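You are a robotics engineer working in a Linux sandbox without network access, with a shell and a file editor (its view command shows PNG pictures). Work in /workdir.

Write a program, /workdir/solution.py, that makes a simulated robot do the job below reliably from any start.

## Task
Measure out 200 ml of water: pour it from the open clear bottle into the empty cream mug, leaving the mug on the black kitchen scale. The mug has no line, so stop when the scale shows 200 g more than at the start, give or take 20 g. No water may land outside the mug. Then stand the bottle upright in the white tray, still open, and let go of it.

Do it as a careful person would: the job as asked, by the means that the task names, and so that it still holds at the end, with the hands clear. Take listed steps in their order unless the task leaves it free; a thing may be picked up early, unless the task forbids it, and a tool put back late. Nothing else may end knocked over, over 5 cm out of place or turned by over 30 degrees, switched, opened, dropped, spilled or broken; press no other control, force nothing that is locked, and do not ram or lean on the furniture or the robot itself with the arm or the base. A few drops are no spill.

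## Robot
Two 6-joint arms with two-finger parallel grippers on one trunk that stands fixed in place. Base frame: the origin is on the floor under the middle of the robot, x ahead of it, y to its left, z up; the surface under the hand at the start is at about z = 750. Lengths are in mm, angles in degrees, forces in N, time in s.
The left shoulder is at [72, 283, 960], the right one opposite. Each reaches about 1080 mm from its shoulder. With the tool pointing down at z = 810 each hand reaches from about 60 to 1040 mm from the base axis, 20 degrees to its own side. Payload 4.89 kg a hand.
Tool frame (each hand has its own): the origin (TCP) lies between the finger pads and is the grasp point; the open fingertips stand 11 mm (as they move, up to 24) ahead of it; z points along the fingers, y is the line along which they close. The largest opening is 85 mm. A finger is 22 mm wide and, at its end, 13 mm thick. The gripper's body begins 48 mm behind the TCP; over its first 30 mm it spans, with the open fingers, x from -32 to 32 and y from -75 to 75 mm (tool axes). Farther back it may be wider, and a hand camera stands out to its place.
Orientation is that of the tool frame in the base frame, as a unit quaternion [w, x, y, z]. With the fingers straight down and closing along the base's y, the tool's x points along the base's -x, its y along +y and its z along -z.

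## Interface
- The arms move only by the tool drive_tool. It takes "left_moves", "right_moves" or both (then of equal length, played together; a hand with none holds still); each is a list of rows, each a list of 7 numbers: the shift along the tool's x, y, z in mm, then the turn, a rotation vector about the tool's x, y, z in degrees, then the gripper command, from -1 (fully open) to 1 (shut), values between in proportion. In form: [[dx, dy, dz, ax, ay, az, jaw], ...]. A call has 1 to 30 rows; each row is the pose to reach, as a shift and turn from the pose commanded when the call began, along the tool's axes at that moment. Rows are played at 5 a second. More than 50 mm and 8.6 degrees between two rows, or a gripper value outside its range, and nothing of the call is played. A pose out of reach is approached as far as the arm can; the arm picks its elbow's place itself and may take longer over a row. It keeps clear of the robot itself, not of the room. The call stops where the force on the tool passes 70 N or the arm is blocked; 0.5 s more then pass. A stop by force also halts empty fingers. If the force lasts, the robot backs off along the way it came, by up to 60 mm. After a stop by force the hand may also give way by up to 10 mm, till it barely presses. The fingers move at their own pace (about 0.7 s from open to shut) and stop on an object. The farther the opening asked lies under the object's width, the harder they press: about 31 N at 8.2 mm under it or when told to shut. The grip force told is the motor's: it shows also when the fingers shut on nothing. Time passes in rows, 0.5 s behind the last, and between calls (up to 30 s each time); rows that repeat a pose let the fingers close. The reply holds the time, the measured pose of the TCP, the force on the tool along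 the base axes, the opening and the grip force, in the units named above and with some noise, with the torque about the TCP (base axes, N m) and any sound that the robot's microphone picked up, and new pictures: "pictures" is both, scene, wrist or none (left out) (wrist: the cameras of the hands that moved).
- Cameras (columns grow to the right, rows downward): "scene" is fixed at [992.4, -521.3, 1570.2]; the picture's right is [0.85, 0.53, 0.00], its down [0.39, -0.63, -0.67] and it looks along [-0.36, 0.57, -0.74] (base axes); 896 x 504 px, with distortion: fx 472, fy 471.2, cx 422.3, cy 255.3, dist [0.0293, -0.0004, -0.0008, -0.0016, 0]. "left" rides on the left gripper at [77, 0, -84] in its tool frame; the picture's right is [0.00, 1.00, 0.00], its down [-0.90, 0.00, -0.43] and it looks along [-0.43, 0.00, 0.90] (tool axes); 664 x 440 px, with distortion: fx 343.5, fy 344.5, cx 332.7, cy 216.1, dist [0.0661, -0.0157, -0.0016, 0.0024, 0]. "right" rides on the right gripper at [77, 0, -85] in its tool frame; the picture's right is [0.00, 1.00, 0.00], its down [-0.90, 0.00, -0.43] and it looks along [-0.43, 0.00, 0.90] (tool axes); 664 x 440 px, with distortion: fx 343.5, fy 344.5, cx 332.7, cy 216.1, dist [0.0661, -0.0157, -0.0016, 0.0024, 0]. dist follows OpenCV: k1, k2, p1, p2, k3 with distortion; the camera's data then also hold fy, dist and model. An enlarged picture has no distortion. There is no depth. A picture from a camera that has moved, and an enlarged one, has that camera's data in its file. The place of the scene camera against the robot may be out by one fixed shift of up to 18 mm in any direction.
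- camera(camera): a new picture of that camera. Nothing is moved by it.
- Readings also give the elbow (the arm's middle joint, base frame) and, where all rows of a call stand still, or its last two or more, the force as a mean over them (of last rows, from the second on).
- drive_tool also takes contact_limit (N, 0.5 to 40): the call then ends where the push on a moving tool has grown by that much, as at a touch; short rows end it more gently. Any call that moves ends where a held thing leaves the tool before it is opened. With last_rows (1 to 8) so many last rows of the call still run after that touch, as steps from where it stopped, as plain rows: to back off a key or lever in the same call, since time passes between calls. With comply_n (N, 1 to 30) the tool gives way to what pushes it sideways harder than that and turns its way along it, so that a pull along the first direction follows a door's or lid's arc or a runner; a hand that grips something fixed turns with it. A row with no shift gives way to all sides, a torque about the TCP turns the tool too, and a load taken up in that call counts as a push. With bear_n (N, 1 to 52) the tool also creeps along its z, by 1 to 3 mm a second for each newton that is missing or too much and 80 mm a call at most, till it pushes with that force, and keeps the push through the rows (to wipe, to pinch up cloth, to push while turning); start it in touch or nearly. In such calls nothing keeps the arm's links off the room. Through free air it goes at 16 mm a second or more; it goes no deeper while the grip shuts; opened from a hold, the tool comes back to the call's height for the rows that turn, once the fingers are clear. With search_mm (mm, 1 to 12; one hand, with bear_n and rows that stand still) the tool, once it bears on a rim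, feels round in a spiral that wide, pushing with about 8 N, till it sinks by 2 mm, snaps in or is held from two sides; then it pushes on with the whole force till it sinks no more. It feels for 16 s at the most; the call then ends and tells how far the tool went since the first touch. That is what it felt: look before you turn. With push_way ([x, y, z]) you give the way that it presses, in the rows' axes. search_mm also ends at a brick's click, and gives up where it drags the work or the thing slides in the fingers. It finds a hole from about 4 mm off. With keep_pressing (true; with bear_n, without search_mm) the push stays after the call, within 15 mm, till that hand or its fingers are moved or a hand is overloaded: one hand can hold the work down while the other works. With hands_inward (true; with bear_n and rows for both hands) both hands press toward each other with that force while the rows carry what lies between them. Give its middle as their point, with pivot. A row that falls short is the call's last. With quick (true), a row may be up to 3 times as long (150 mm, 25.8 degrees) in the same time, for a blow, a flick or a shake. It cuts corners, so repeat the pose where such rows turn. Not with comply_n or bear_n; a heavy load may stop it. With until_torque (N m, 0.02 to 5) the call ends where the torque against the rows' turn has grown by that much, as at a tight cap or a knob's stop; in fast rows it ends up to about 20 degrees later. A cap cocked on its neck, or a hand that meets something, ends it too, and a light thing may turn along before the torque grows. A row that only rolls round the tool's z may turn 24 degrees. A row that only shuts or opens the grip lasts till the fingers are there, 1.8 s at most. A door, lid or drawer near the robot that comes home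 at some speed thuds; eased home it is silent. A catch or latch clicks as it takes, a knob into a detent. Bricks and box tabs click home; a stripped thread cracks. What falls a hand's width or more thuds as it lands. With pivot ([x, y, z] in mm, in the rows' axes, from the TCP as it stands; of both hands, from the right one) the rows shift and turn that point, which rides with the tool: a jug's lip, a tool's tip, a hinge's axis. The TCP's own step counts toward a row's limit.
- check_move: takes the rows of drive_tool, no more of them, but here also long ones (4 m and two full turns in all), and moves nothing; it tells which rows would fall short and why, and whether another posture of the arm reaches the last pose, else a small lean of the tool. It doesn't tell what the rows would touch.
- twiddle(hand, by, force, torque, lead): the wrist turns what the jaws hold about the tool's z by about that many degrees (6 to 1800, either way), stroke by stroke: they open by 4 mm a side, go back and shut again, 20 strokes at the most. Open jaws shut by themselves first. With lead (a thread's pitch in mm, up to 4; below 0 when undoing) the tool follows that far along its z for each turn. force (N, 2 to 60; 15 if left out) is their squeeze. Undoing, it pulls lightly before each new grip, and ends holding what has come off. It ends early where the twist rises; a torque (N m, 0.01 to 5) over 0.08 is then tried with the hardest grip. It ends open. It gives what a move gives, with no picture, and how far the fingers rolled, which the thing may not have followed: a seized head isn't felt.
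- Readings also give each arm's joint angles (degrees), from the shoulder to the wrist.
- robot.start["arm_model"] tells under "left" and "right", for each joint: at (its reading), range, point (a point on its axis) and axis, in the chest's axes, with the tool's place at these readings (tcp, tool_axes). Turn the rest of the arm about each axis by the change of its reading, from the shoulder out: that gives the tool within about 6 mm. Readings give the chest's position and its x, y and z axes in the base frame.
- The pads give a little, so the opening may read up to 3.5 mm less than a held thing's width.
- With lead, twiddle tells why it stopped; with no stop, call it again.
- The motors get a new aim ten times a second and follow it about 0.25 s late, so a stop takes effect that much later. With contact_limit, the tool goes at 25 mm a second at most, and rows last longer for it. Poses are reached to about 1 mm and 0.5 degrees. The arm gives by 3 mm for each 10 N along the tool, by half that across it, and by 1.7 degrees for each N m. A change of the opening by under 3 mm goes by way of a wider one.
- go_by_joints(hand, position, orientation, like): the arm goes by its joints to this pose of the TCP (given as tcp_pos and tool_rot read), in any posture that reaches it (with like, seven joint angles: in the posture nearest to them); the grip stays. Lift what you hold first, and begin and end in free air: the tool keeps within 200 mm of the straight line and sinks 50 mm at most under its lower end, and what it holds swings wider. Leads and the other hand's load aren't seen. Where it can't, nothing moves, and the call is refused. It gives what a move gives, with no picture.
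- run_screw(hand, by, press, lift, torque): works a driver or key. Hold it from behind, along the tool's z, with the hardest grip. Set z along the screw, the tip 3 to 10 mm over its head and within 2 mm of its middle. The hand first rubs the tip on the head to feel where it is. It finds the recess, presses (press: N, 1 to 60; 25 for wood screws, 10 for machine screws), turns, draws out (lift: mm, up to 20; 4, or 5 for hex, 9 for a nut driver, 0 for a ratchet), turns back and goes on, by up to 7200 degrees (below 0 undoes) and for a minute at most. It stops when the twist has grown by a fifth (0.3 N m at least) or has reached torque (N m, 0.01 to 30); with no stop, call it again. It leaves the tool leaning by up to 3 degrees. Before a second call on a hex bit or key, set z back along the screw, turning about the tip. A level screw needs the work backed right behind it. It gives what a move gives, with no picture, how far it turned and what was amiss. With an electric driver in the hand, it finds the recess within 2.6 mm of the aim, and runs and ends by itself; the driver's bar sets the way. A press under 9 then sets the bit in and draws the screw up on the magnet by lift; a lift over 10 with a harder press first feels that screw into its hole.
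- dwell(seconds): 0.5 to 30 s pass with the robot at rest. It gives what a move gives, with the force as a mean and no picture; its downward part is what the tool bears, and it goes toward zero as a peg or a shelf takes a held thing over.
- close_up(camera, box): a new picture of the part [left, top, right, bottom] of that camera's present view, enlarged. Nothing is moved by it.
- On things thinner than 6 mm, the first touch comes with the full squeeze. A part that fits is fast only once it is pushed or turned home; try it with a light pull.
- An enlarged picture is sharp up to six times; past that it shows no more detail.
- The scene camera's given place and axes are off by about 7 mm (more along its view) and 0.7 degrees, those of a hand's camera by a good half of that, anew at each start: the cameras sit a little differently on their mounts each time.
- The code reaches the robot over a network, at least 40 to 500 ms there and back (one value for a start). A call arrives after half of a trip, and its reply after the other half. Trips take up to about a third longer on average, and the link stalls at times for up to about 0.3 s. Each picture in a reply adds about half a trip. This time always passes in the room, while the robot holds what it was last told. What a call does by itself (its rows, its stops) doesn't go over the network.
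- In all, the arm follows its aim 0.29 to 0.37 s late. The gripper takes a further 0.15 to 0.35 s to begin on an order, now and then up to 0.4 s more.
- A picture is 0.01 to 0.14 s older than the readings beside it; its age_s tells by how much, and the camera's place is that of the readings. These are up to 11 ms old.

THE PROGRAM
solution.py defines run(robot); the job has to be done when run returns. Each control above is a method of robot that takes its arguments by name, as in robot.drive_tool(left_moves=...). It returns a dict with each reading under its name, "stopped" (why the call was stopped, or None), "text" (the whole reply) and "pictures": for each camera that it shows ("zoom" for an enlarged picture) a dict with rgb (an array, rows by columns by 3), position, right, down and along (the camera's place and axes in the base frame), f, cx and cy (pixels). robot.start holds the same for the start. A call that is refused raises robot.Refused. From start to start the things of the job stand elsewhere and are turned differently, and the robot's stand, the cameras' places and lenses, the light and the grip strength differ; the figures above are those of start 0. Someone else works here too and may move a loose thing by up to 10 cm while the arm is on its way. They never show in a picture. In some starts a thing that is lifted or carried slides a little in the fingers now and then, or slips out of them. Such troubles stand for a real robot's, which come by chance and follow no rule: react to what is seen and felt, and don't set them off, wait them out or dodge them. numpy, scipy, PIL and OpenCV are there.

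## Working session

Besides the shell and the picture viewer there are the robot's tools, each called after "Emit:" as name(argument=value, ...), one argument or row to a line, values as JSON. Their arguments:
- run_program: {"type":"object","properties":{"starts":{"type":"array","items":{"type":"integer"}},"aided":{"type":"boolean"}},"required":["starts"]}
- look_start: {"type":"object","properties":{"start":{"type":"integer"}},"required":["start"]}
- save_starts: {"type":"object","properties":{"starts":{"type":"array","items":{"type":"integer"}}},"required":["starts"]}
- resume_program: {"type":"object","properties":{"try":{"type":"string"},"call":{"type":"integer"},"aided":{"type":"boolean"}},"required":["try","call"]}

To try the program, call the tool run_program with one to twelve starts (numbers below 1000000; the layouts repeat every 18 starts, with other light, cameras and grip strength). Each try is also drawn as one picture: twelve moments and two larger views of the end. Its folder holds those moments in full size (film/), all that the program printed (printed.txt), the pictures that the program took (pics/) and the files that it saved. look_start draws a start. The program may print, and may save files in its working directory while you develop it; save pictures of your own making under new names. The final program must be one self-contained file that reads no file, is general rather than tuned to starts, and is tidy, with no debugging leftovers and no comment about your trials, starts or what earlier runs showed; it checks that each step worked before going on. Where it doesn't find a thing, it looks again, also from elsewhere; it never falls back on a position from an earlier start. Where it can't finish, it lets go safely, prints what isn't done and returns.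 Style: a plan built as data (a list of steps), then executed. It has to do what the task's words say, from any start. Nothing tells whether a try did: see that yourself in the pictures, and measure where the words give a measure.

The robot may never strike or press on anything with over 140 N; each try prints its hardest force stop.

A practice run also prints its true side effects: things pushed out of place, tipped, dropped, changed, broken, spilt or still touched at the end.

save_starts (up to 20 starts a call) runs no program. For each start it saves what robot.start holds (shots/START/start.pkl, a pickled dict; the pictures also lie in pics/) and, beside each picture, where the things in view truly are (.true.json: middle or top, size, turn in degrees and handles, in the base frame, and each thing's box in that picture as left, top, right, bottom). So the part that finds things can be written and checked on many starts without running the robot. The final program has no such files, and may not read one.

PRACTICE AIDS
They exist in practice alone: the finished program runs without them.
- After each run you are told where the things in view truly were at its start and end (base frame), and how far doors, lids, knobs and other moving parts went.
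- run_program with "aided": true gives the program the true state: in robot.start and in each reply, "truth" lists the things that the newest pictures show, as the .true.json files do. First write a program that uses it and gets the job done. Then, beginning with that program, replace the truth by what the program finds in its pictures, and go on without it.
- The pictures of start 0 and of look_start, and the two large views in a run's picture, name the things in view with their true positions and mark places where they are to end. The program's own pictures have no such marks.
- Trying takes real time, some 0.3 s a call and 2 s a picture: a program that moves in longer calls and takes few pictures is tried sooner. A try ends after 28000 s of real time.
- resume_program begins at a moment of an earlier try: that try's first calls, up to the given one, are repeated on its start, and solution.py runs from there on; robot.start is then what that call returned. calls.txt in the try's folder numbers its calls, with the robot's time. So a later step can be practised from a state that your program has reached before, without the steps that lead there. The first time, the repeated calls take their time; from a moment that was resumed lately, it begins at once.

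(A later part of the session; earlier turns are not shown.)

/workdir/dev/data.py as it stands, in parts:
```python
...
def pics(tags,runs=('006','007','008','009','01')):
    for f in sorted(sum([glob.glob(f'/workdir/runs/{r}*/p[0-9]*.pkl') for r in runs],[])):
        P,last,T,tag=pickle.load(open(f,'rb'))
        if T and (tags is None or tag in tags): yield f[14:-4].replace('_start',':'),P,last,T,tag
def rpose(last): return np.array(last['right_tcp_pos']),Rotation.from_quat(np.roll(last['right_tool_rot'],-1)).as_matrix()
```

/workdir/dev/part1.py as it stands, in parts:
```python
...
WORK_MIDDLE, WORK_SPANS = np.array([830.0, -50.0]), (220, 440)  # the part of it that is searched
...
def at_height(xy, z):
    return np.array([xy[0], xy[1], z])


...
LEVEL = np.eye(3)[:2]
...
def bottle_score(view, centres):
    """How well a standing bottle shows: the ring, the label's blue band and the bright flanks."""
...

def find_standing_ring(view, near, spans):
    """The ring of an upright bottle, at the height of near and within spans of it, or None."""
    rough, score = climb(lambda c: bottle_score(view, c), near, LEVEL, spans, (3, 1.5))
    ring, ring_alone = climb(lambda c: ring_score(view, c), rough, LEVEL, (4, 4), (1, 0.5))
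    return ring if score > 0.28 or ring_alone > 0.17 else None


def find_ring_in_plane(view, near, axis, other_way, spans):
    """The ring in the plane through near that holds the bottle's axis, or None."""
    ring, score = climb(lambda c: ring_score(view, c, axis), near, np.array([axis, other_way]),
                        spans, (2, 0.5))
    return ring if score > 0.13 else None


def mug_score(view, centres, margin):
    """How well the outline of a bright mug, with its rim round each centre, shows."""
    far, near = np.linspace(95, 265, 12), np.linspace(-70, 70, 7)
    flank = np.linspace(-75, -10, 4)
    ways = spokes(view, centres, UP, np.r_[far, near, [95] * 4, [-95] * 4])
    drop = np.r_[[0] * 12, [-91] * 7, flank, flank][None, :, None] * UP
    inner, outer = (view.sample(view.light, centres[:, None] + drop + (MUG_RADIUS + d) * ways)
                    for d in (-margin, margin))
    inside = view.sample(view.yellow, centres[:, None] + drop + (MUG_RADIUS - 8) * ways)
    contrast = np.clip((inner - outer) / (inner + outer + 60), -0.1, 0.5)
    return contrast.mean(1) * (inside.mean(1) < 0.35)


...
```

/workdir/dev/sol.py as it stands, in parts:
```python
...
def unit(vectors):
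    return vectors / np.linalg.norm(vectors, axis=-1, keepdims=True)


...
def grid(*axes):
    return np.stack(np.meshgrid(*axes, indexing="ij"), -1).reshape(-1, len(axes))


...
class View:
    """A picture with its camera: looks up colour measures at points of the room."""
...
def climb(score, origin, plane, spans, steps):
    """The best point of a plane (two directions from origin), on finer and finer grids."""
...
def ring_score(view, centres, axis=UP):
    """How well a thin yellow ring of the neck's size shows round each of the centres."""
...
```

```bash
cd /workdir; cat dev/part2.py; cat dev/dbg.py; cat dev/build.py
```

```text
# -------------------------------------------------------------------------------------- arms

class Arm:
    """One arm, with its measured pose and the pose that it was last told to take."""

    def __init__(self, robot, side):
        self.robot, self.side, self.jaw = robot, side, OPEN
        self.note(robot.start)
        self.aim = self.pose

    def note(self, reply):
        turned = Rotation.from_quat(np.roll(reply[f"{self.side}_tool_rot"], -1))
        self.pose = (np.array(reply[f"{self.side}_tcp_pos"], float), turned.as_matrix())
        self.width = reply[f"{self.side}_width"]

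    def settle(self, reply, pose):
        """Takes in the reply to a move toward a pose; tells whether the hand got there."""
        self.note(reply)
        arrived = not reply["stopped"] and np.linalg.norm(self.pose[0] - pose[0]) < 6
        self.aim = pose if arrived else self.pose
        return arrived

    def play(self, poses, **options):
        """Goes through the poses, five a second; tells whether the hand got to the last."""
        for first in range(0, len(poses), 30):
            part, (position, axes) = poses[first:first + 30], self.aim
            rows = [np.r_[(p - position) @ axes, turn_between(axes, a), self.jaw].tolist()
                    for p, a in part]
            reply = self.robot.drive_tool(**{f"{self.side}_moves": rows}, **options)
            if not self.settle(reply, part[-1]):
                return False
        return True

    def follow(self, poses):
        if not self.play(poses):
            raise Trouble(f"the {self.side} hand was held up on its way")

    def line(self, position, axes, speed=40.0, spin=7.0):
        """The poses of a straight, eased move, at most this many mm and degrees apart."""
        start, start_axes = self.aim
        twist = turn_between(start_axes, axes)
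        need = max(np.linalg.norm(position - start) / speed, np.linalg.norm(twist) / spin)
        times = np.linspace(0, 1, int(1.5 * need) + 3)[1:]
        return [(start + share * (position - start),
                 start_axes @ Rotation.from_rotvec(np.radians(share * twist)).as_matrix())
                for share in times * times * (3 - 2 * times)]

    def move(self, position, axes, *pace):
        self.follow(self.line(position, axes, *pace))

    def shift(self, by, speed=40.0):
        self.move(self.aim[0] + by, self.aim[1], speed)

    def swing(self, position, axes, like):
        """Goes to a pose by the joints, in the posture nearest to the one given."""
        reply = self.robot.go_by_joints(
            hand=self.side, position=position.tolist(), like=like,
            orientation=np.roll(Rotation.from_matrix(axes).as_quat(), 1).tolist())
        if not self.settle(reply, (position, axes)):
            raise Trouble(f"the {self.side} hand did not get ready")

    def grip(self, jaw):
        self.jaw = jaw
        self.play([self.aim] * 2)


class Watcher:
    """The camera on the left hand."""

    def __init__(self, robot):
        self.robot, self.arm = robot, Arm(robot, "left")
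        self.lens = View(robot.start["pictures"]["left"])
        position, axes = self.arm.pose
        self.mount, self.mount_axes = (self.lens.eye - position) @ axes, self.lens.axes @ axes
        self.height_error = 0.0  # learnt from the ring of the gripped, still standing bottle

    def aim_at(self, target, offset):
        """Looks from about target + offset, the target in the part that the fingers leave free."""
        eye = np.minimum(target + offset, [FARTHEST_EYE, np.inf, np.inf])
        along = unit(target - eye)
        right = unit(np.cross(along, [-1, 0, 0]))
        axes = np.column_stack([right, np.cross(along, right), along]) @ self.mount_axes
        axes = axes @ turn("y", -9)
        position = eye - axes @ self.mount
        if np.linalg.norm(position - self.arm.aim[0]) > 20:
            self.arm.play(self.arm.line(position, axes))

    def look(self, region=None):
        """A new picture: whole, or enlarged to what holds the points of a region."""
        if region is None:
            view = View(self.robot.camera(camera="left")["pictures"]["left"])
        else:
            position, axes = self.arm.pose
            self.lens.eye, self.lens.axes = position + axes @ self.mount, self.mount_axes @ axes.T
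            pixels, size = self.lens.pixels(region), np.array(self.lens.light.shape[::-1])
            low = np.clip(pixels.min(0) - 8, 0, size - 60)
            box = np.r_[low, np.clip(pixels.max(0) + 8, low + 60, size)].astype(int).tolist()
            view = View(self.robot.close_up(camera="left", box=box)["pictures"]["zoom"])
        view.eye += self.height_error * UP
        return view

    def seek(self, what, find, target, offsets, region=None):
        """What find makes of a picture of the target; looks again and from elsewhere if needed."""
        for _ in range(len(offsets)):
            self.aim_at(target, offsets[0])
            for part in (region, None):
                found = find(self.look(part))
                if found is not None:
                    return found
            offsets.rotate(-1)
        raise Trouble(f"{what} cannot be made out")


# --------------------------------------------------------------------------------------- job

class Job:
    """What is known about the things, and the steps that act on them."""

    def __init__(self, robot):
        self.robot, self.hand, self.watcher = robot, Arm(robot, "right"), Watcher(robot)
        self.over_desk, self.over_bottle, self.over_tray, self.over_mug = map(
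            deque, (OVER_DESK, OVER_BOTTLE, OVER_TRAY, OVER_MUG))
        self.mug = self.tray = self.display = self.start_grams = self.taken_at = None
        self.bottle = None  # the standing bottle's ring
        self.ring = None  # the held bottle's ring, in the tool frame
        self.near_bottle = False

    # What the cameras tell.

    def locate_bottle(self):
        """Finds the ring of the standing bottle again; gives the ray along which it is seen."""
        def find(view):
            ring = find_standing_ring(view, self.bottle, (120, 120))
            return None if ring is None else (view.eye, ring)

        ray = self.watcher.seek("the standing bottle", find, self.bottle - 50 * UP,
                                self.over_bottle, block(self.bottle - 90 * UP, (50, 50, 115)))
        self.bottle = ray[1]
        return ray

    def locate_tray(self):
        """Finds the tray again, while the hand or the bottle hide some of it."""
        def find(view):
            position, axes = self.hand.pose
            for box in gripper_boxes(self.hand.width):
                view.hide(position + grid(*np.add(box, (-7, 7))) @ axes.T)
            view.hide(self.bottle + bottle_points() @ level_tool(0).T * [1.3, 1.3, 1])
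            return find_tray(view, self.tray[0], (130, 130))

        self.tray = self.watcher.seek("the tray", find, at_height(self.tray[0], DESK),
                                      self.over_tray)

    def weigh(self, with_bottle=False):
        """The grams that the scale shows; the same picture tells where mug and bottle are."""
        def find(view):
            mug = find_mug(view, self.mug, (120, 120))
            display = None if mug is None else find_display(view, mug)
            grams = None if display is None else read_display(view, *display)
            if grams is None or (with_bottle and self.see_hold(view) is None):
                return None
            if self.display is None or np.linalg.norm(mug - self.mug) > 2.5:
                self.mug, self.display = mug, display[0]
            return grams

        rim = at_height(self.mug, MUG_RIM)
        region = [block(rim - 45 * UP, (50, 50, 50)),
                  block(at_height(self.mug, SCALE_TOP), (140, 100, 0)) if self.display is None
                  else block(self.display, (30, 45, 0))]
        if with_bottle:
            region.append(block(self.held(0.1 * FOOT), (35, 35, 35)))
        return self.watcher.seek("the mug or the scale's display", find, rim - [30, 20, 0],
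                                 self.over_mug, np.vstack(region))

    # How the bottle lies in the fingers.

    def held(self, points=0):
        """Where points of the held bottle are, which are given from its ring."""
        position, axes = self.hand.pose
        return position + (self.ring + points) @ axes.T

    def slide(self):
        return AS_TAKEN[0] - self.ring[0]

    def see_ring(self, view):
        """The held bottle's ring, which stays midway between the fingers, or None."""
        axes = self.hand.pose[1]
        return find_ring_in_plane(view, self.held(0.12 * FOOT), axes[:, 0], axes[:, 2], (40, 24))

    def see_hold(self, view):
        """Notes where the ring now is in the hand; None if it should show but does not."""
        position, axes = self.hand.pose
        if self.hand.width < 15:
            self.ring = None
            raise Trouble("the bottle has slipped out of the fingers")
        seen_edge_on = abs(unit(view.eye - self.held()) @ axes[:, 1]) < 0.35
        if not seen_edge_on:
            ring = self.see_ring(view)
            if ring is None:
                return None
            if np.linalg.norm(ring - self.held()) > 2.5:
                self.ring = (ring - position) @ axes
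        return self.ring

    def seek_held(self, find):
        return self.watcher.seek("the held bottle", find, self.held() - 50 * UP, self.over_bottle,
                                 block(self.held(0.12 * FOOT), (45, 45, 55)))

    def trust_grip(self):
        if self.slide() > WORST_SLIDE:
            raise Trouble("the bottle has slid too far in the fingers")

    # Moves with the bottle.

    def carrying_pose(self, place, heading):
        """The hand's pose that holds the bottle upright over a place."""
        axes = level_tool(heading)
        return at_height(place, DESK + CARRY + GRIP + self.slide()) - AS_TAKEN[2] * axes[:, 2], axes

    def place_held(self):
        position, axes = self.hand.aim
        return (position + AS_TAKEN[2] * axes[:, 2])[:2]

    def heading(self):
        axes = self.hand.aim[1]
        return np.degrees(np.arctan2(axes[1, 2], axes[0, 2]))

    def pouring_pose(self, tilt):
        """The hand's pose at a tilt, with the lip as low as the mug and the desk allow."""
        axes, lip = level_tool(POUR_HEADING) @ turn("z", -tilt), self.ring + LIP
        skin = (np.vstack([gripper_points(64), self.ring + bottle_points()]) - lip) @ axes.T
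        place = self.mug + np.interp(tilt, *LIP_BACK) * level_tool(POUR_HEADING)[:2, 1]
        lowest = DESK + np.interp(tilt, (0, 50), (CARRY, 33)) - skin[:, 2].min()
        low, high = max(lowest, MUG_RIM + 22), MUG_RIM + 250
        while high - low > 0.2:
            middle = (low + high) / 2
            clear = gap_to_mug(skin + at_height(place, middle), self.mug) >= MUG_GAP
            low, high = (low, middle) if clear else (middle, high)
        return at_height(place, high) - axes @ lip, axes

    def tilt(self):
        axes = self.hand.aim[1]
        return np.degrees(np.arctan2(axes[2, 1], axes[2, 0]))

    def tip(self, tilt):
        """Tips the bottle to a tilt, after making up for any shift of the mug or the grip."""
        now = self.tilt()
        if np.linalg.norm(self.pouring_pose(now)[0] - self.hand.aim[0]) > 6:
            self.hand.move(*self.pouring_pose(now), *GENTLY)
        tilts = np.linspace(now, tilt, max(3, int(abs(tilt - now) / 2.8) + 1) + 1)[1:]
        self.hand.follow([self.pouring_pose(t) for t in tilts])

    def carry(self, place, heading):
        """Carries the upright bottle in short legs, and looks at the grip before each."""
        for _ in range(15):
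            self.seek_held(self.see_hold)
            self.trust_grip()
            here = self.place_held()
            legs = np.ceil((np.linalg.norm(place - here) - 5) / LEG)
            if self.held(FOOT)[2] < DESK + CARRY - 10:
                self.hand.move(*self.carrying_pose(here, self.heading()), *GENTLY)
            elif legs > 0:
                self.hand.move(*self.carrying_pose(here + (place - here) / legs, heading), *GENTLY)
            else:
                self.bottle = self.held()
                return
        raise Trouble("the bottle does not stay put in the fingers")

    def lower(self, floor):
        """Lowers the bottle till it touches; tells whether that was at the floor's height."""
        position, axes = self.hand.aim
        gap = self.held(FOOT)[2] - floor
        drops = np.r_[np.arange(5, gap - 9, 5), np.arange(max(gap - 9, 1.5), gap + 14, 1.5)]
        self.hand.play([(position - drop * UP, axes) for drop in drops], contact_limit=4)
        return abs(self.held(FOOT)[2] - floor) < 10

    def clear_hand(self):
        """Lets go of whatever is between the fingers, and draws the hand back and up."""
        if self.hand.jaw != OPEN:
            self.hand.grip(OPEN)
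        self.ring = None
        if self.near_bottle:
            self.hand.shift(-130 * level_tool(self.heading())[:, 2], speed=20)
            self.hand.shift(max(DESK + 250 - self.hand.aim[0][2], 0) * UP)
            self.near_bottle = False

    def put_back(self):
        """Stands a held bottle where it was taken, and clears the hand."""
        if self.ring is not None:
            if self.tilt() > 2:
                self.tip(0)
            if self.held(FOOT)[2] > DESK + 8 and np.linalg.norm(self.place_held() - self.taken_at) > 8:
                self.hand.move(*self.carrying_pose(self.place_held(), self.heading()), *GENTLY)
                self.hand.move(*self.carrying_pose(self.taken_at, self.grip_heading(self.taken_at)),
                               *GENTLY)
            self.lower(DESK)
        self.clear_hand()

    # The steps.

    def survey(self):
        middle = at_height(WORK_MIDDLE - [80, -30], DESK)
        self.watcher.aim_at(middle, self.over_desk[0])
        self.hand.swing(READY, level_tool(0) @ turn("y", -30), READY_POSTURE)
        finders = [(find_mug, WORK_MIDDLE), (find_tray, WORK_MIDDLE),
                   (find_standing_ring, at_height(WORK_MIDDLE, DESK + RING_HEIGHT))]
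        found = [None] * len(finders)

        def find_rest(view):
            for index, (find, near) in enumerate(finders):
                if found[index] is None:
                    found[index] = find(view, near, WORK_SPANS)
            return None if any(place is None for place in found) else found

        self.mug, self.tray, self.bottle = self.watcher.seek(
            "the mug, the tray or the standing bottle", find_rest, middle, self.over_desk)
        self.over_desk.rotate(-1)

    def note_start(self):
        readings = [self.weigh(), self.weigh()]
        if abs(readings[0] - readings[1]) > 2:
            raise Trouble(f"the scale is not steady: {readings} g")
        self.start_grams = readings[1]
        return f"{self.start_grams} g"

    def grip_heading(self, place):
        """The handiest heading on which the open hand gets to the bottle clear of the mug."""
        handy = np.degrees(np.arctan2(place[1] + 420, place[0] - 60)) - 12

        def gap(heading):
            axes = level_tool(heading)
            hand = at_height(place, DESK + GRIP) + gripper_points(85) @ axes.T
            return min(gap_to_mug(hand + up * UP - back * axes[:, 2], self.mug)
                       for back, up in APPROACH)

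        return max(handy + np.array([0, 8, -8, 16, -16, 24, 32]), key=lambda h: min(gap(h), 12))

    def approach(self):
        """Brings the open fingers round the bottle; False if the bottle was moved meanwhile."""
        self.locate_bottle()
        place, axes = self.bottle[:2], level_tool(self.grip_heading(self.bottle))
        for back, up in APPROACH:
            self.near_bottle, before = back < 100, self.bottle
            self.hand.move(at_height(place, DESK + GRIP + up) - back * axes[:, 2], axes, 15 + up / 7)
            ray = self.locate_bottle()
            if np.linalg.norm(self.bottle - before) > 8:
                return False
            if back > 0:
                view = View(self.robot.camera(camera="right")["pictures"]["right"])
                ring = find_ring_in_plane(view, self.bottle, UP, axes[:, 1], (16, 20))
                if ring is not None:
                    place = meet([ray, (view.eye, ring)], DESK + RING_HEIGHT)
        self.taken_at = place
        return True

    def lift(self):
        """Shuts the fingers, lifts the bottle and sees how it then lies in them."""
        self.hand.grip(SHUT)
        if not 52 < self.hand.width < 68:
            raise Trouble(f"the fingers closed to {self.hand.width:.0f} mm, not on the bottle")
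        self.ring = AS_TAKEN
        self.watcher.height_error += DESK + RING_HEIGHT - self.seek_held(self.see_ring)[2]
        self.hand.move(*self.carrying_pose(self.taken_at, self.heading()), *GENTLY)
        self.seek_held(self.see_hold)

    def take_bottle(self):
        for tries_left in reversed(range(GRIPS)):
            if self.approach():
                self.lift()
                if self.slide() < (SMALL_SLIDE if tries_left else WORST_SLIDE):
                    return
            self.put_back()
        raise Trouble("the bottle could not be taken firmly")

    def trickle(self, poured):
        """Tips on in steps that shrink as the amount nears, allowing for what still has to run."""
        gain = 0
        while AMOUNT - poured > 0.5 * gain + 1:
            if self.tilt() > 100:
                raise Trouble("no more water comes")
            self.tip(self.tilt() + np.clip((AMOUNT - poured - 2 * gain) / 25, 0.2, 2.5))
            gain = max(self.weigh(with_bottle=True) - self.start_grams - poured, 0)
            poured += gain
            self.trust_grip()

    def pour(self):
        if self.slide() > 10:
            self.carry(self.taken_at, self.heading())
        self.weigh()
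        self.hand.move(*self.pouring_pose(0), *GENTLY)
        poured = self.weigh(with_bottle=True) - self.start_grams
        self.trust_grip()
        tilt = DRY_TILT
        for _ in range(4):
            if poured >= AMOUNT - TOLERANCE / 2:
                break
            self.tip(tilt)
            self.trickle(poured)
            tilt = self.tilt() - 2
            self.tip(DRY_TILT)
            self.hand.note(self.robot.dwell(seconds=1.5))
            poured = self.weigh(with_bottle=True) - self.start_grams
        self.tip(0)
        if poured < AMOUNT - TOLERANCE:
            raise Trouble(f"only {poured} g are in the mug")
        return f"{poured} g"

    def stand_in_tray(self):
        for _ in range(4):
            place = self.tray[0]
            self.carry(place, TRAY_HEADING)
            self.locate_tray()
            if np.linalg.norm(self.tray[0] - place) < 25:
                break
        else:
            raise Trouble("the tray does not stay in one place")
        if not self.lower(TRAY_FLOOR):
            raise Trouble("the bottle did not come down on the tray's floor")
        self.bottle = at_height(self.held(), TRAY_FLOOR + RING_HEIGHT)
        self.clear_hand()
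        self.locate_bottle()
        self.locate_tray()
        if beyond_tray(self.bottle[:2] - self.tray[0], self.tray[1]) > -15:
            raise Trouble("the bottle does not stand in the tray")

    def check_amount(self):
        poured = self.weigh() - self.start_grams
        if abs(poured - AMOUNT) > TOLERANCE:
            return f"NOT as asked, the mug holds {poured} g"
        return f"{poured} g"


# A step that lasts is not done again when the plan is taken up anew after trouble.
Step = namedtuple("Step", "words action lasts")
PLAN = [
    Step("find the mug, the tray and the bottle", Job.survey, lasts=False),
    Step("note what the scale shows", Job.note_start, lasts=True),
    Step("take the bottle", Job.take_bottle, lasts=False),
    Step("pour the water into the mug", Job.pour, lasts=True),
    Step("stand the bottle in the tray and let go", Job.stand_in_tray, lasts=True),
    Step("check the amount", Job.check_amount, lasts=True),
]


def run(robot):
    job, done = Job(robot), []
    for _ in range(ROUNDS):
        try:
            for step in PLAN:
                if step not in done:
                    print(f"{step.words}: {step.action(job) or 'done'}")
                    done += [step] * step.lasts
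            return
        except (Trouble, robot.Refused) as trouble:
            print(f"{step.words}: {trouble}")
            job.put_back()
    print("Not done:", "; ".join(step.words for step in PLAN if step.lasts and step not in done))


# ---- development logging
import pickle as _pk, json as _js
_run = run
np.set_printoptions(suppress=True)
class _Spy:
    def __init__(s, robot):
        s.r = robot; s.start = robot.start; s.Refused = robot.Refused; s.T = {}; s.last = dict(robot.start); s.n = 0; s.log = open('log.txt', 'w'); s.job = None
        s.up(robot.start)
    def up(s, rep):
        s.last.update({k: v for k, v in rep.items() if k != 'pictures'})
        for t in rep.get('truth', []): s.T[t['name']] = t
    def w(s, *a):
        print(s.last['clock'], *a, file=s.log, flush=True)
    def __getattr__(s, name):
        f = getattr(s.r, name)
        def g(**kw):
            rep = f(**kw); s.up(rep)
            if name in ('camera', 'close_up'):
                P = list(rep['pictures'].values())[0]
                _pk.dump((P, {k: v for k, v in s.last.items() if k not in ('pictures', 'arm_model')}, dict(s.T), s.tag), open(f'p{s.n:03d}.pkl', 'wb')); s.w('  pic', s.n, name, kw); s.n += 1
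            elif rep['stopped'] or 'sound' in rep['text'] or 'short' in rep['text']: s.w('  !!', name, rep['stopped'], [l for l in rep['text'].split('\n') if 'sound' in l or 'short' in l])
            return rep
        return g
def _wrap(name):
    f = getattr(Job, name)
    def g(self, *a, **k):
        s = self.robot; s.tag = name
        out = f(self, *a, **k)
        T = s.T; msg = []
        def C(n): return np.array(T[n]['centre'])
        if 'mug' in T and name in ('survey', 'weigh'): msg += ['mug', (self.mug - C('mug')[:2] - [0, 18]).round(1)]
        if 'piece tray' in T and name in ('survey', 'locate_tray'): msg += ['tray', (self.tray[0] - C('piece tray')[:2]).round(), (self.tray[1] - T['piece tray']['yaw'] + 90) % 180 - 90]
        if 'water bottle' in T and name in ('survey', 'locate_bottle'): msg += ['bottle', (self.bottle[:2] - C('water bottle')[:2]).round(1)]
        if 'water bottle' in T and name == 'approach' and out: msg += ['tcp-bottle', ((self.hand.pose[0] - C('water bottle')) @ self.hand.pose[1]).round(1), 'heading', round(self.heading())]
        if self.ring is not None and name in ('weigh', 'seek_held', 'lower'):
            msg += ['ring', self.ring.round(1), 'lift', round(self.watcher.height_error, 1), 'tilt', round(self.tilt(), 1), 'w', self.hand.width]
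            if 'water bottle' in T: msg += ['true', ((C('water bottle') - self.hand.pose[0]) @ self.hand.pose[1] + [93.5, 0, 0]).round(1), T['water bottle']['tilt']]
        s.w(name, *msg, *(['->', out] if name in ('weigh', 'lower', 'approach') else []))
        return out
    setattr(Job, name, g)
for _n in ('survey', 'locate_bottle', 'locate_tray', 'weigh', 'seek_held', 'approach', 'lower'): _wrap(_n)
PLAN[0] = PLAN[0]._replace(action=Job.survey)
def run(robot):
    s = _Spy(robot); _run(s); print('clock', s.last['clock'], 'pics', s.n)
import os
s=open('/workdir/dev/part1.py').read().replace('@@ART@@',open('/workdir/dev/art.txt').read())
if os.path.exists('/workdir/dev/part2.py'): s+='\n\n'+open('/workdir/dev/part2.py').read()
open('/workdir/dev/sol.py','w').write(s)
```

```bash
cd /workdir/dev; cat t8.py; cat data.py; cat t6.py; ls; ls ../runs | tail -30
```

```text
from data import *
# in-hand ring bias against truth, and false tray scores with the true tray hidden
E={}
for n,P,last,T,tag in pics(('weigh','seek_held'),tuple(sys.argv[1:])):
    if last['right_width']>70: continue
    V=View(P); p,A=rpose(last); b=np.array(T['water bottle']['centre'])
    tilt=np.degrees(np.arctan2(A[2,1],A[2,0]))
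    if abs(T['water bottle']['tilt']-tilt)>1.2: continue
    true=b+93.5*A[:,0]
    cond=abs(unit(V.eye-true)@A[:,1])
    r,sc=climb(lambda c: ring_score(V,c,A[:,0]),true-24*A[:,0],np.array([A[:,0],A[:,2]]),(40,24),(2,.5))
    E.setdefault((n.split('/')[0],tag,int(round(tilt/5)*5)),[]).append([*((r-true)@A)[[0,2]],sc,cond])
for s in sorted({k[0] for k in E}):
    print(s,' '.join(f'{k[1][0]}{k[2]}:{np.mean(v,0)[0]:.0f},{np.mean(v,0)[1]:.0f}/{np.min(v,0)[2]:.2f}/c{np.mean(v,0)[3]:.2f}' for k,v in sorted(E.items()) if k[0]==s))
import pickle,numpy as np,cv2,time,sys,glob
sys.path.insert(0,'/workdir/dev')
from sol import *
np.set_printoptions(precision=2,suppress=True,linewidth=200)
def pics(tags,runs=('006','007','008','009','01')):
    for f in sorted(sum([glob.glob(f'/workdir/runs/{r}*/p[0-9]*.pkl') for r in runs],[])):
        P,last,T,tag=pickle.load(open(f,'rb'))
        if T and (tags is None or tag in tags): yield f[14:-4].replace('_start',':'),P,last,T,tag
def rpose(last): return np.array(last['right_tcp_pos']),Rotation.from_quat(np.roll(last['right_tool_rot'],-1)).as_matrix()
from data import *
import sol,collections
src=open('sol.py').read()
S=[]
_c=sol.climb
def cl(*a):
    r=_c(*a); S.append(r[1]); return r
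sol.climb=cl
exec(src[src.index('def find_tray('):src.index('def find_display(')].replace('    return (middle','    S.append(score/max(part_shown,.45)); return (middle'))
R=collections.defaultdict(list)
for n,P,last,T,tag in pics(None,tuple(sys.argv[1:])):
    V=View(P); b=np.array(T['water bottle']['centre']); m=np.array(T['mug']['centre'][:2])+[0,18]; t=T.get('piece tray')
    p,A=rpose(last)
    if tag in('survey','locate_bottle','bottle_zoom','bottle_full') and n not in('006:0/p015','006:0/p016','006:0/p017'):
        S.clear(); r=find_standing_ring(V,at_height(WORK_MIDDLE,950),WORK_SPANS) if tag=='survey' else find_standing_ring(V,at_height(b,b[2]+94)+[10,10,0],(120,120))
        R['ring '+tag].append((S[0],99 if r is None else np.linalg.norm(r[:2]-b[:2]),n))
    if tag in('survey','mug','weigh'):
        S.clear(); r=find_mug(V,WORK_MIDDLE,WORK_SPANS) if tag=='survey' else find_mug(V,m+10,(120,120))
        R['mug '+tag].append((S[0],99 if r is None else np.linalg.norm(r-m),n))
        if tag!='survey':
            d=find_display(V,m); g=read_display(V,*d) if d else None
            if g is None: print('unread',n,tag,d is None)
    if tag in('survey','tray','locate_tray') and n!='006:16/p032':
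        if tag!='survey':
            for box in gripper_boxes(last['right_width']): V.hide(p+grid(*np.add(box,(-7,7)))@A.T)
            V.hide(b+[0,0,94]+bottle_points()@level_tool(0).T*[1.3,1.3,1])
        S.clear(); r=find_tray(V,WORK_MIDDLE,WORK_SPANS) if tag=='survey' else find_tray(V,np.array(t['centre'][:2])+10,(130,130))
        R['tray '+tag].append((S[0],999 if r is None else np.linalg.norm(r[0]-t['centre'][:2]),n))
for k,v in R.items():
    print(k,len(v),'low:',[f'{a:.2f}/{e:.0f}/{n}' for a,e,n in sorted(v)[:3]],'err:',[f'{a:.2f}/{e:.0f}/{n}' for a,e,n in sorted(v,key=lambda x:-x[1])[:3]])
art.txt
build.py
clear.py
common.py
data.py
dbg.py
dev_layouts.py
e1.py
e2.py
e3.py
e4.py
e6.py
flow.py
kin.py
meas.py
mkart.py
mont.py
part1.py
part2.py
pk2png.py
prof.py
sol.py
t1.py
t2.py
t3.py
t4.py
t5.py
t5b.py
t6.py
t7.py
t8.py
t9.py
vol.py
004_start2
004_start3
005_start10
005_start11
005_start12
005_start13
005_start14
005_start2
005_start4
005_start5
005_start6
005_start7
005_start8
005_start9
006_start0
006_start15
006_start16
006_start2
007_start109
007_start111
007_start112
007_start113
007_start114
007_start115
007_start116
007_start117
007_start118
007_start119
007_start120
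007_start122
```

```bash
cd /workdir/dev; cat > t10.py <<'E'
from data import *
import sol
# true and false in-plane ring scores
tr=[];fa=[]
rng=np.random.default_rng(0)
for n,P,last,T,tag in pics(None,tuple(sys.argv[1:])):
    if last['right_width']>70 or tag not in('weigh','seek_held'): continue
    V=View(P); p,A=rpose(last); b=np.array(T['water bottle']['centre'])
    tilt=np.degrees(np.arctan2(A[2,1],A[2,0]))
    if abs(T['water bottle']['tilt']-tilt)>1.2: continue
    true=b+93.5*A[:,0]
    cond=abs(unit(V.eye-true)@A[:,1])
    if cond<0.35: continue
    pl=np.array([A[:,0],A[:,2]])
    r,sc=climb(lambda c: ring_score(V,c,A[:,0]),true-24*A[:,0],pl,(40,24),(2,.5))
    tr.append((round(sc,2),round(float(np.linalg.norm(r-true)),1),n,round(tilt)))
    # best other place
    pts=true-24*A[:,0]+grid(np.arange(-60,61,2.),np.arange(-30,31,2.))@pl
    v=ring_score(V,pts,A[:,0]); far=np.linalg.norm(pts-r,axis=1)>18
    fa.append((round(float(v[far].max()),2),round(sc,2),n,round(tilt),((pts[far][v[far].argmax()]-r)@A).round().tolist()))
print(len(tr)); print(sorted(tr)[:12]); print(sorted(tr,key=lambda x:-x[1])[:6]); print(sorted(fa)[::-1][:12])
E
python t10.py 006 007
```

```text
81
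[(0.0, 73.5, '006:0/p012', 0), (0.0, 73.5, '006:0/p027', 0), (0.0, 73.5, '006:15/p011', 0), (0.0, 73.5, '006:16/p011', 0), (0.0, 73.5, '006:2/p012', 0), (0.0, 73.5, '006:2/p058', 0), (0.12, 2.2, '006:16/p012', 0), (0.12, 5.0, '006:2/p064', 68), (0.13, 2.7, '006:2/p071', 86), (0.13, 3.6, '006:2/p066', 73), (0.13, 3.8, '006:2/p065', 71), (0.13, 4.0, '006:2/p070', 83)]
[(0.0, 73.5, '006:0/p012', 0), (0.0, 73.5, '006:0/p027', 0), (0.0, 73.5, '006:15/p011', 0), (0.0, 73.5, '006:16/p011', 0), (0.0, 73.5, '006:2/p012', 0), (0.0, 73.5, '006:2/p058', 0)]
[(0.15, 0.16, '006:2/p013', 0, [29.0, 0.0, 16.0]), (0.14, 0.12, '006:16/p012', 0, [32.0, 0.0, 21.0]), (0.13, 0.17, '006:15/p012', 0, [30.0, -0.0, 18.0]), (0.13, 0.16, '006:0/p013', 0, [29.0, -0.0, 21.0]), (0.13, 0.15, '006:2/p059', 0, [29.0, 0.0, 16.0]), (0.13, 0.14, '006:0/p028', 0, [32.0, 0.0, 20.0]), (0.1, 0.28, '006:16/p031', 0, [-23.0, 0.0, -0.0]), (0.1, 0.28, '006:16/p030', 0, [-24.0, 0.0, -0.0]), (0.1, 0.26, '006:0/p044', 0, [-22.0, 0.0, 2.0]), (0.09, 0.3, '006:2/p077', 0, [-23.0, 0.0, 4.0]), (0.09, 0.24, '006:0/p045', 0, [-21.0, 0.0, 0.0]), (0.09, 0.21, '006:15/p010', 0, [-23.0, -0.0, 1.0])]
```

```bash
cd /workdir/dev; cat pk2png.py; python pk2png.py /tmp/a.png 2 600 ../runs/006_start2/p013.pkl ../runs/006_start16/p012.pkl ../runs/006_start2/p064.pkl ../runs/006_start2/p071.pkl
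```

```text
import sys,pickle,cv2,numpy as np
out=sys.argv[1]; cols=int(sys.argv[2]); W=int(sys.argv[3]); ims=[]
for f in sys.argv[4:]:
    im=np.ascontiguousarray(pickle.load(open(f,'rb'))[0]['rgb'][...,::-1]); H=int(W*440/664)
    if f.split('/')[-1][0]=='d': im=cv2.rotate(im,cv2.ROTATE_180)
    s=min(W/im.shape[1],H/im.shape[0]); im=cv2.resize(im,None,fx=s,fy=s,interpolation=cv2.INTER_AREA)
    c=np.zeros((H,W,3),np.uint8); c[:im.shape[0],:im.shape[1]]=im[:H,:W]
    cv2.putText(c,f.split('/')[-1][:-4],(3,12),0,.45,(0,255,255),1); ims.append(c)
while len(ims)%cols: ims.append(np.zeros_like(ims[0]))
cv2.imwrite(out,np.vstack([np.hstack(ims[i:i+cols]) for i in range(0,len(ims),cols)]))
```

View /tmp/a.png

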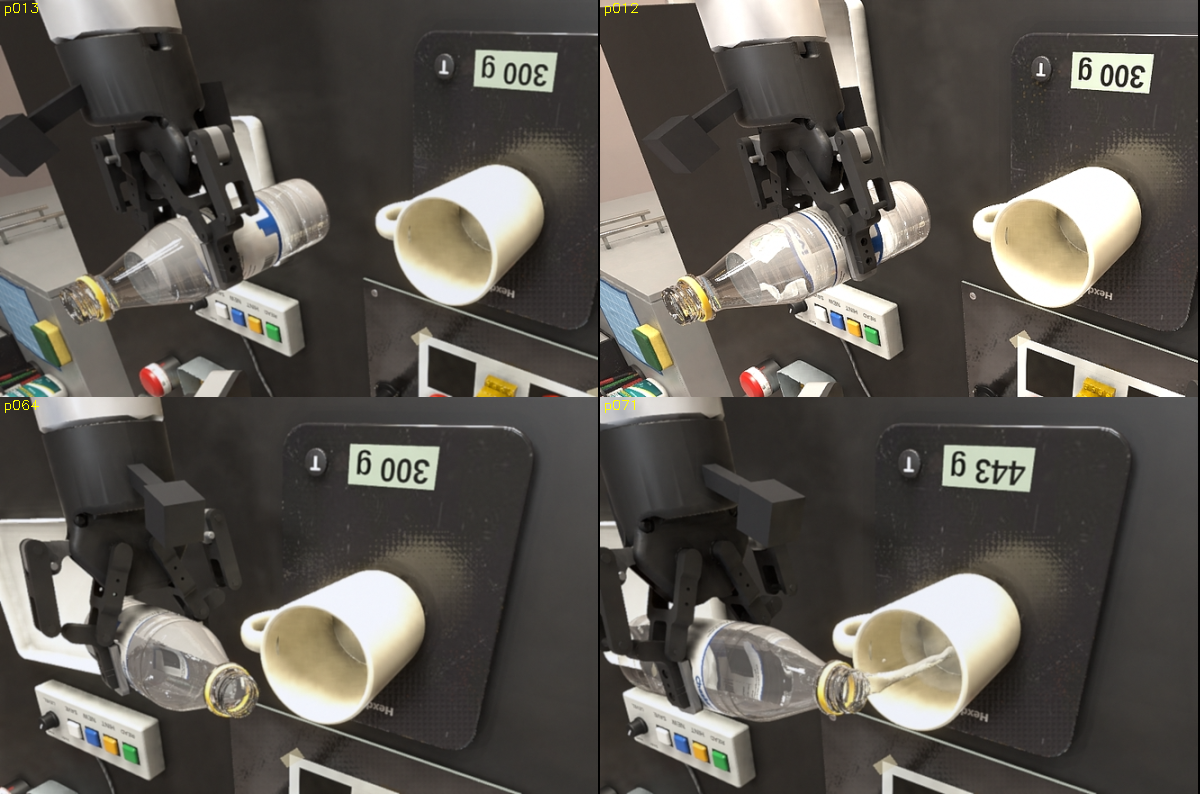

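```bash
cd /workdir/dev; python - <<'E'
s=open('part1.py').read()
old=s[s.index('def find_ring_in_plane'):s.index('def mug_score')]
new='''def find_ring_in_plane(view, near, axis, other_way, spans):
    """The ring in a plane that holds the bottle's axis, best close to that axis; or None."""
    def score(centres):
        off_axis = np.abs((centres - near) @ other_way)
        return ring_score(view, centres, axis) - 0.004 * np.maximum(off_axis - 5, 0)

    ring, best = climb(score, near, np.array([axis, other_way]), spans, (2, 0.5))
    return ring if best > 0.07 else None


'''
s=s.replace(old,new)
open('part1.py','w').write(s)
E
python build.py; cat > t11.py <<'E'
from data import *
out=[]
for n,P,last,T,tag in pics(('locate_bottle','bottle_zoom','bottle_full'),tuple(sys.argv[1:])):
    V=View(P); b=np.array(T['water bottle']['centre'])
    if V.eye[1]<b[1]+100: continue
    near=at_height(b,b[2]+94)+[10,10,0]
    rough,score=climb(lambda c: bottle_score(V,c),near,LEVEL,(120,120),(3,1.5))
    ring,alone=climb(lambda c: ring_score(V,c),rough,LEVEL,(4,4),(1,.5))
    pts=near+grid(np.arange(-120,121,3.),np.arange(-120,121,3.))@LEVEL
    v=bottle_score(V,pts); far=np.linalg.norm(pts-rough,axis=1)>45
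    f=pts[far][v[far].argmax()]
    out.append((round(score,2),round(alone,2),round(float(np.linalg.norm(ring[:2]-b[:2])),1),round(float(v[far].max()),2),round(climb(lambda c: ring_score(V,c),f,LEVEL,(4,4),(1,.5))[1],2),n))
print(len(out))
for o in sorted(out)[:10]: print(o)
print(sorted(out,key=lambda o:-o[3])[:4]); print(sorted(out,key=lambda o:-o[4])[:4])
E
python t11.py 006 007
```

```text
67
(0.0, 0.0, 172.5, 0.0, 0.0, '006:0/p015')
(0.0, 0.0, 172.5, 0.0, 0.0, '006:0/p016')
(0.0, 0.0, 172.5, 0.0, 0.0, '006:0/p017')
(0.23, 0.15, 8.2, 0.13, 0.1, '006:0/p008')
(0.28, 0.21, 5.1, 0.16, -0.0, '006:16/p008')
(0.3, 0.14, 2.5, 0.23, -0.0, '006:2/p055')
(0.3, 0.14, 5.2, 0.23, -0.0, '006:2/p022')
(0.3, 0.14, 5.9, 0.25, -0.0, '006:2/p038')
(0.31, 0.15, 4.6, 0.22, -0.0, '006:2/p008')
(0.34, 0.23, 4.3, 0.15, -0.0, '006:16/p041')
[(0.3, 0.14, 5.9, 0.25, -0.0, '006:2/p038'), (0.52, 0.23, 4.3, 0.24, -0.0, '006:2/p033'), (0.48, 0.21, 4.1, 0.24, -0.0, '006:2/p034'), (0.5, 0.23, 4.9, 0.23, -0.0, '006:2/p017')]
[(0.39, 0.12, 8.1, 0.15, 0.15, '007:115/p005'), (0.55, 0.29, 7.8, 0.15, 0.14, '007:111/p004'), (0.44, 0.15, 5.5, 0.14, 0.14, '007:116/p005'), (0.38, 0.12, 3.5, 0.14, 0.14, '007:119/p005')]
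```

```bash
cd /workdir/dev; python - <<'E'
s=open('part1.py').read()
old=s[s.index('def find_standing_ring'):s.index('def find_ring_in_plane')]
new='''def find_standing_ring(view, near, spans):
    """The ring of an upright bottle, at the height of near and within spans of it, or None."""
    def score(centres):  # less will do right where it is expected: fingers may hide the label
        return bottle_score(view, centres) + 0.1 * (np.linalg.norm(centres - near, axis=1) < 15)

    rough, best = climb(score, near, LEVEL, spans, (3, 1.5))
    ring, ring_alone = climb(lambda c: ring_score(view, c), rough, LEVEL, (5, 5), (1, 0.5))
    return ring if best > 0.28 and ring_alone > 0.06 else None


'''
s=s.replace(old,new)
open('part1.py','w').write(s)
E
python build.py; cat > t12.py <<'E'
from data import *
import sol
S=[]; _c=sol.climb
def cl(*a):
    r=_c(*a); S.append(round(r[1],2)); return r
sol.climb=cl
R={}
for n,P,last,T,tag in pics(('survey','locate_bottle','bottle_zoom','bottle_full'),tuple(sys.argv[1:])):
    V=View(P); b=np.array(T['water bottle']['centre'])
    if V.eye[1]<b[1]+60 and tag!='survey': continue
    S.clear()
    r=find_standing_ring(V,at_height(WORK_MIDDLE,950),WORK_SPANS) if tag=='survey' else find_standing_ring(V,at_height(b,b[2]+94)+[3,3,0],(120,120))
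    R.setdefault(tag=='survey',[]).append((*S,None if r is None else round(float(np.linalg.norm(r[:2]-b[:2])),1),n))
for k,v in R.items():
    print(k,len(v),sorted(v,key=lambda x:x[0])[:6],sorted(v,key=lambda x:x[1])[:6],sorted(v,key=lambda x:-(x[2] or 0))[:3],sep='\n')
E
python t12.py 006 007
```

```text
True
59
[(0.32, 0.08, 6.1, '007:119/p002'), (0.33, 0.11, 2.5, '006:2/p028'), (0.34, 0.11, 2.5, '006:2/p029'), (0.34, 0.13, 3.6, '006:2/p032'), (0.34, 0.11, 9.9, '007:109/p000'), (0.34, 0.11, 9.5, '007:117/p002')]
[(0.32, 0.08, 6.1, '007:119/p002'), (0.46, 0.09, 9.7, '007:118/p001'), (0.47, 0.1, 8.4, '007:118/p000'), (0.33, 0.11, 2.5, '006:2/p028'), (0.34, 0.11, 2.5, '006:2/p029'), (0.35, 0.11, 3.6, '006:2/p031')]
[(0.38, 0.16, 12.1, '007:109/p002'), (0.34, 0.11, 9.9, '007:109/p000'), (0.46, 0.09, 9.7, '007:118/p001')]
False
67
[(0.1, 0.0, None, '006:0/p015'), (0.1, 0.0, None, '006:0/p016'), (0.1, 0.0, None, '006:0/p017'), (0.34, 0.15, 8.2, '006:0/p008'), (0.39, 0.14, 5.9, '006:2/p038'), (0.39, 0.14, 2.5, '006:2/p055')]
[(0.1, 0.0, None, '006:0/p015'), (0.1, 0.0, None, '006:0/p016'), (0.1, 0.0, None, '006:0/p017'), (0.48, 0.12, 8.1, '007:115/p005'), (0.48, 0.12, 9.8, '007:117/p005'), (0.47, 0.12, 3.5, '007:119/p005')]
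[(0.48, 0.12, 9.8, '007:117/p005'), (0.5, 0.18, 9.5, '007:109/p005'), (0.58, 0.25, 9.4, '007:117/p004')]
```

```bash
cd /workdir; cat dev/sol.py dev/dbg.py > solution.py; nproc
```

```text
2
```

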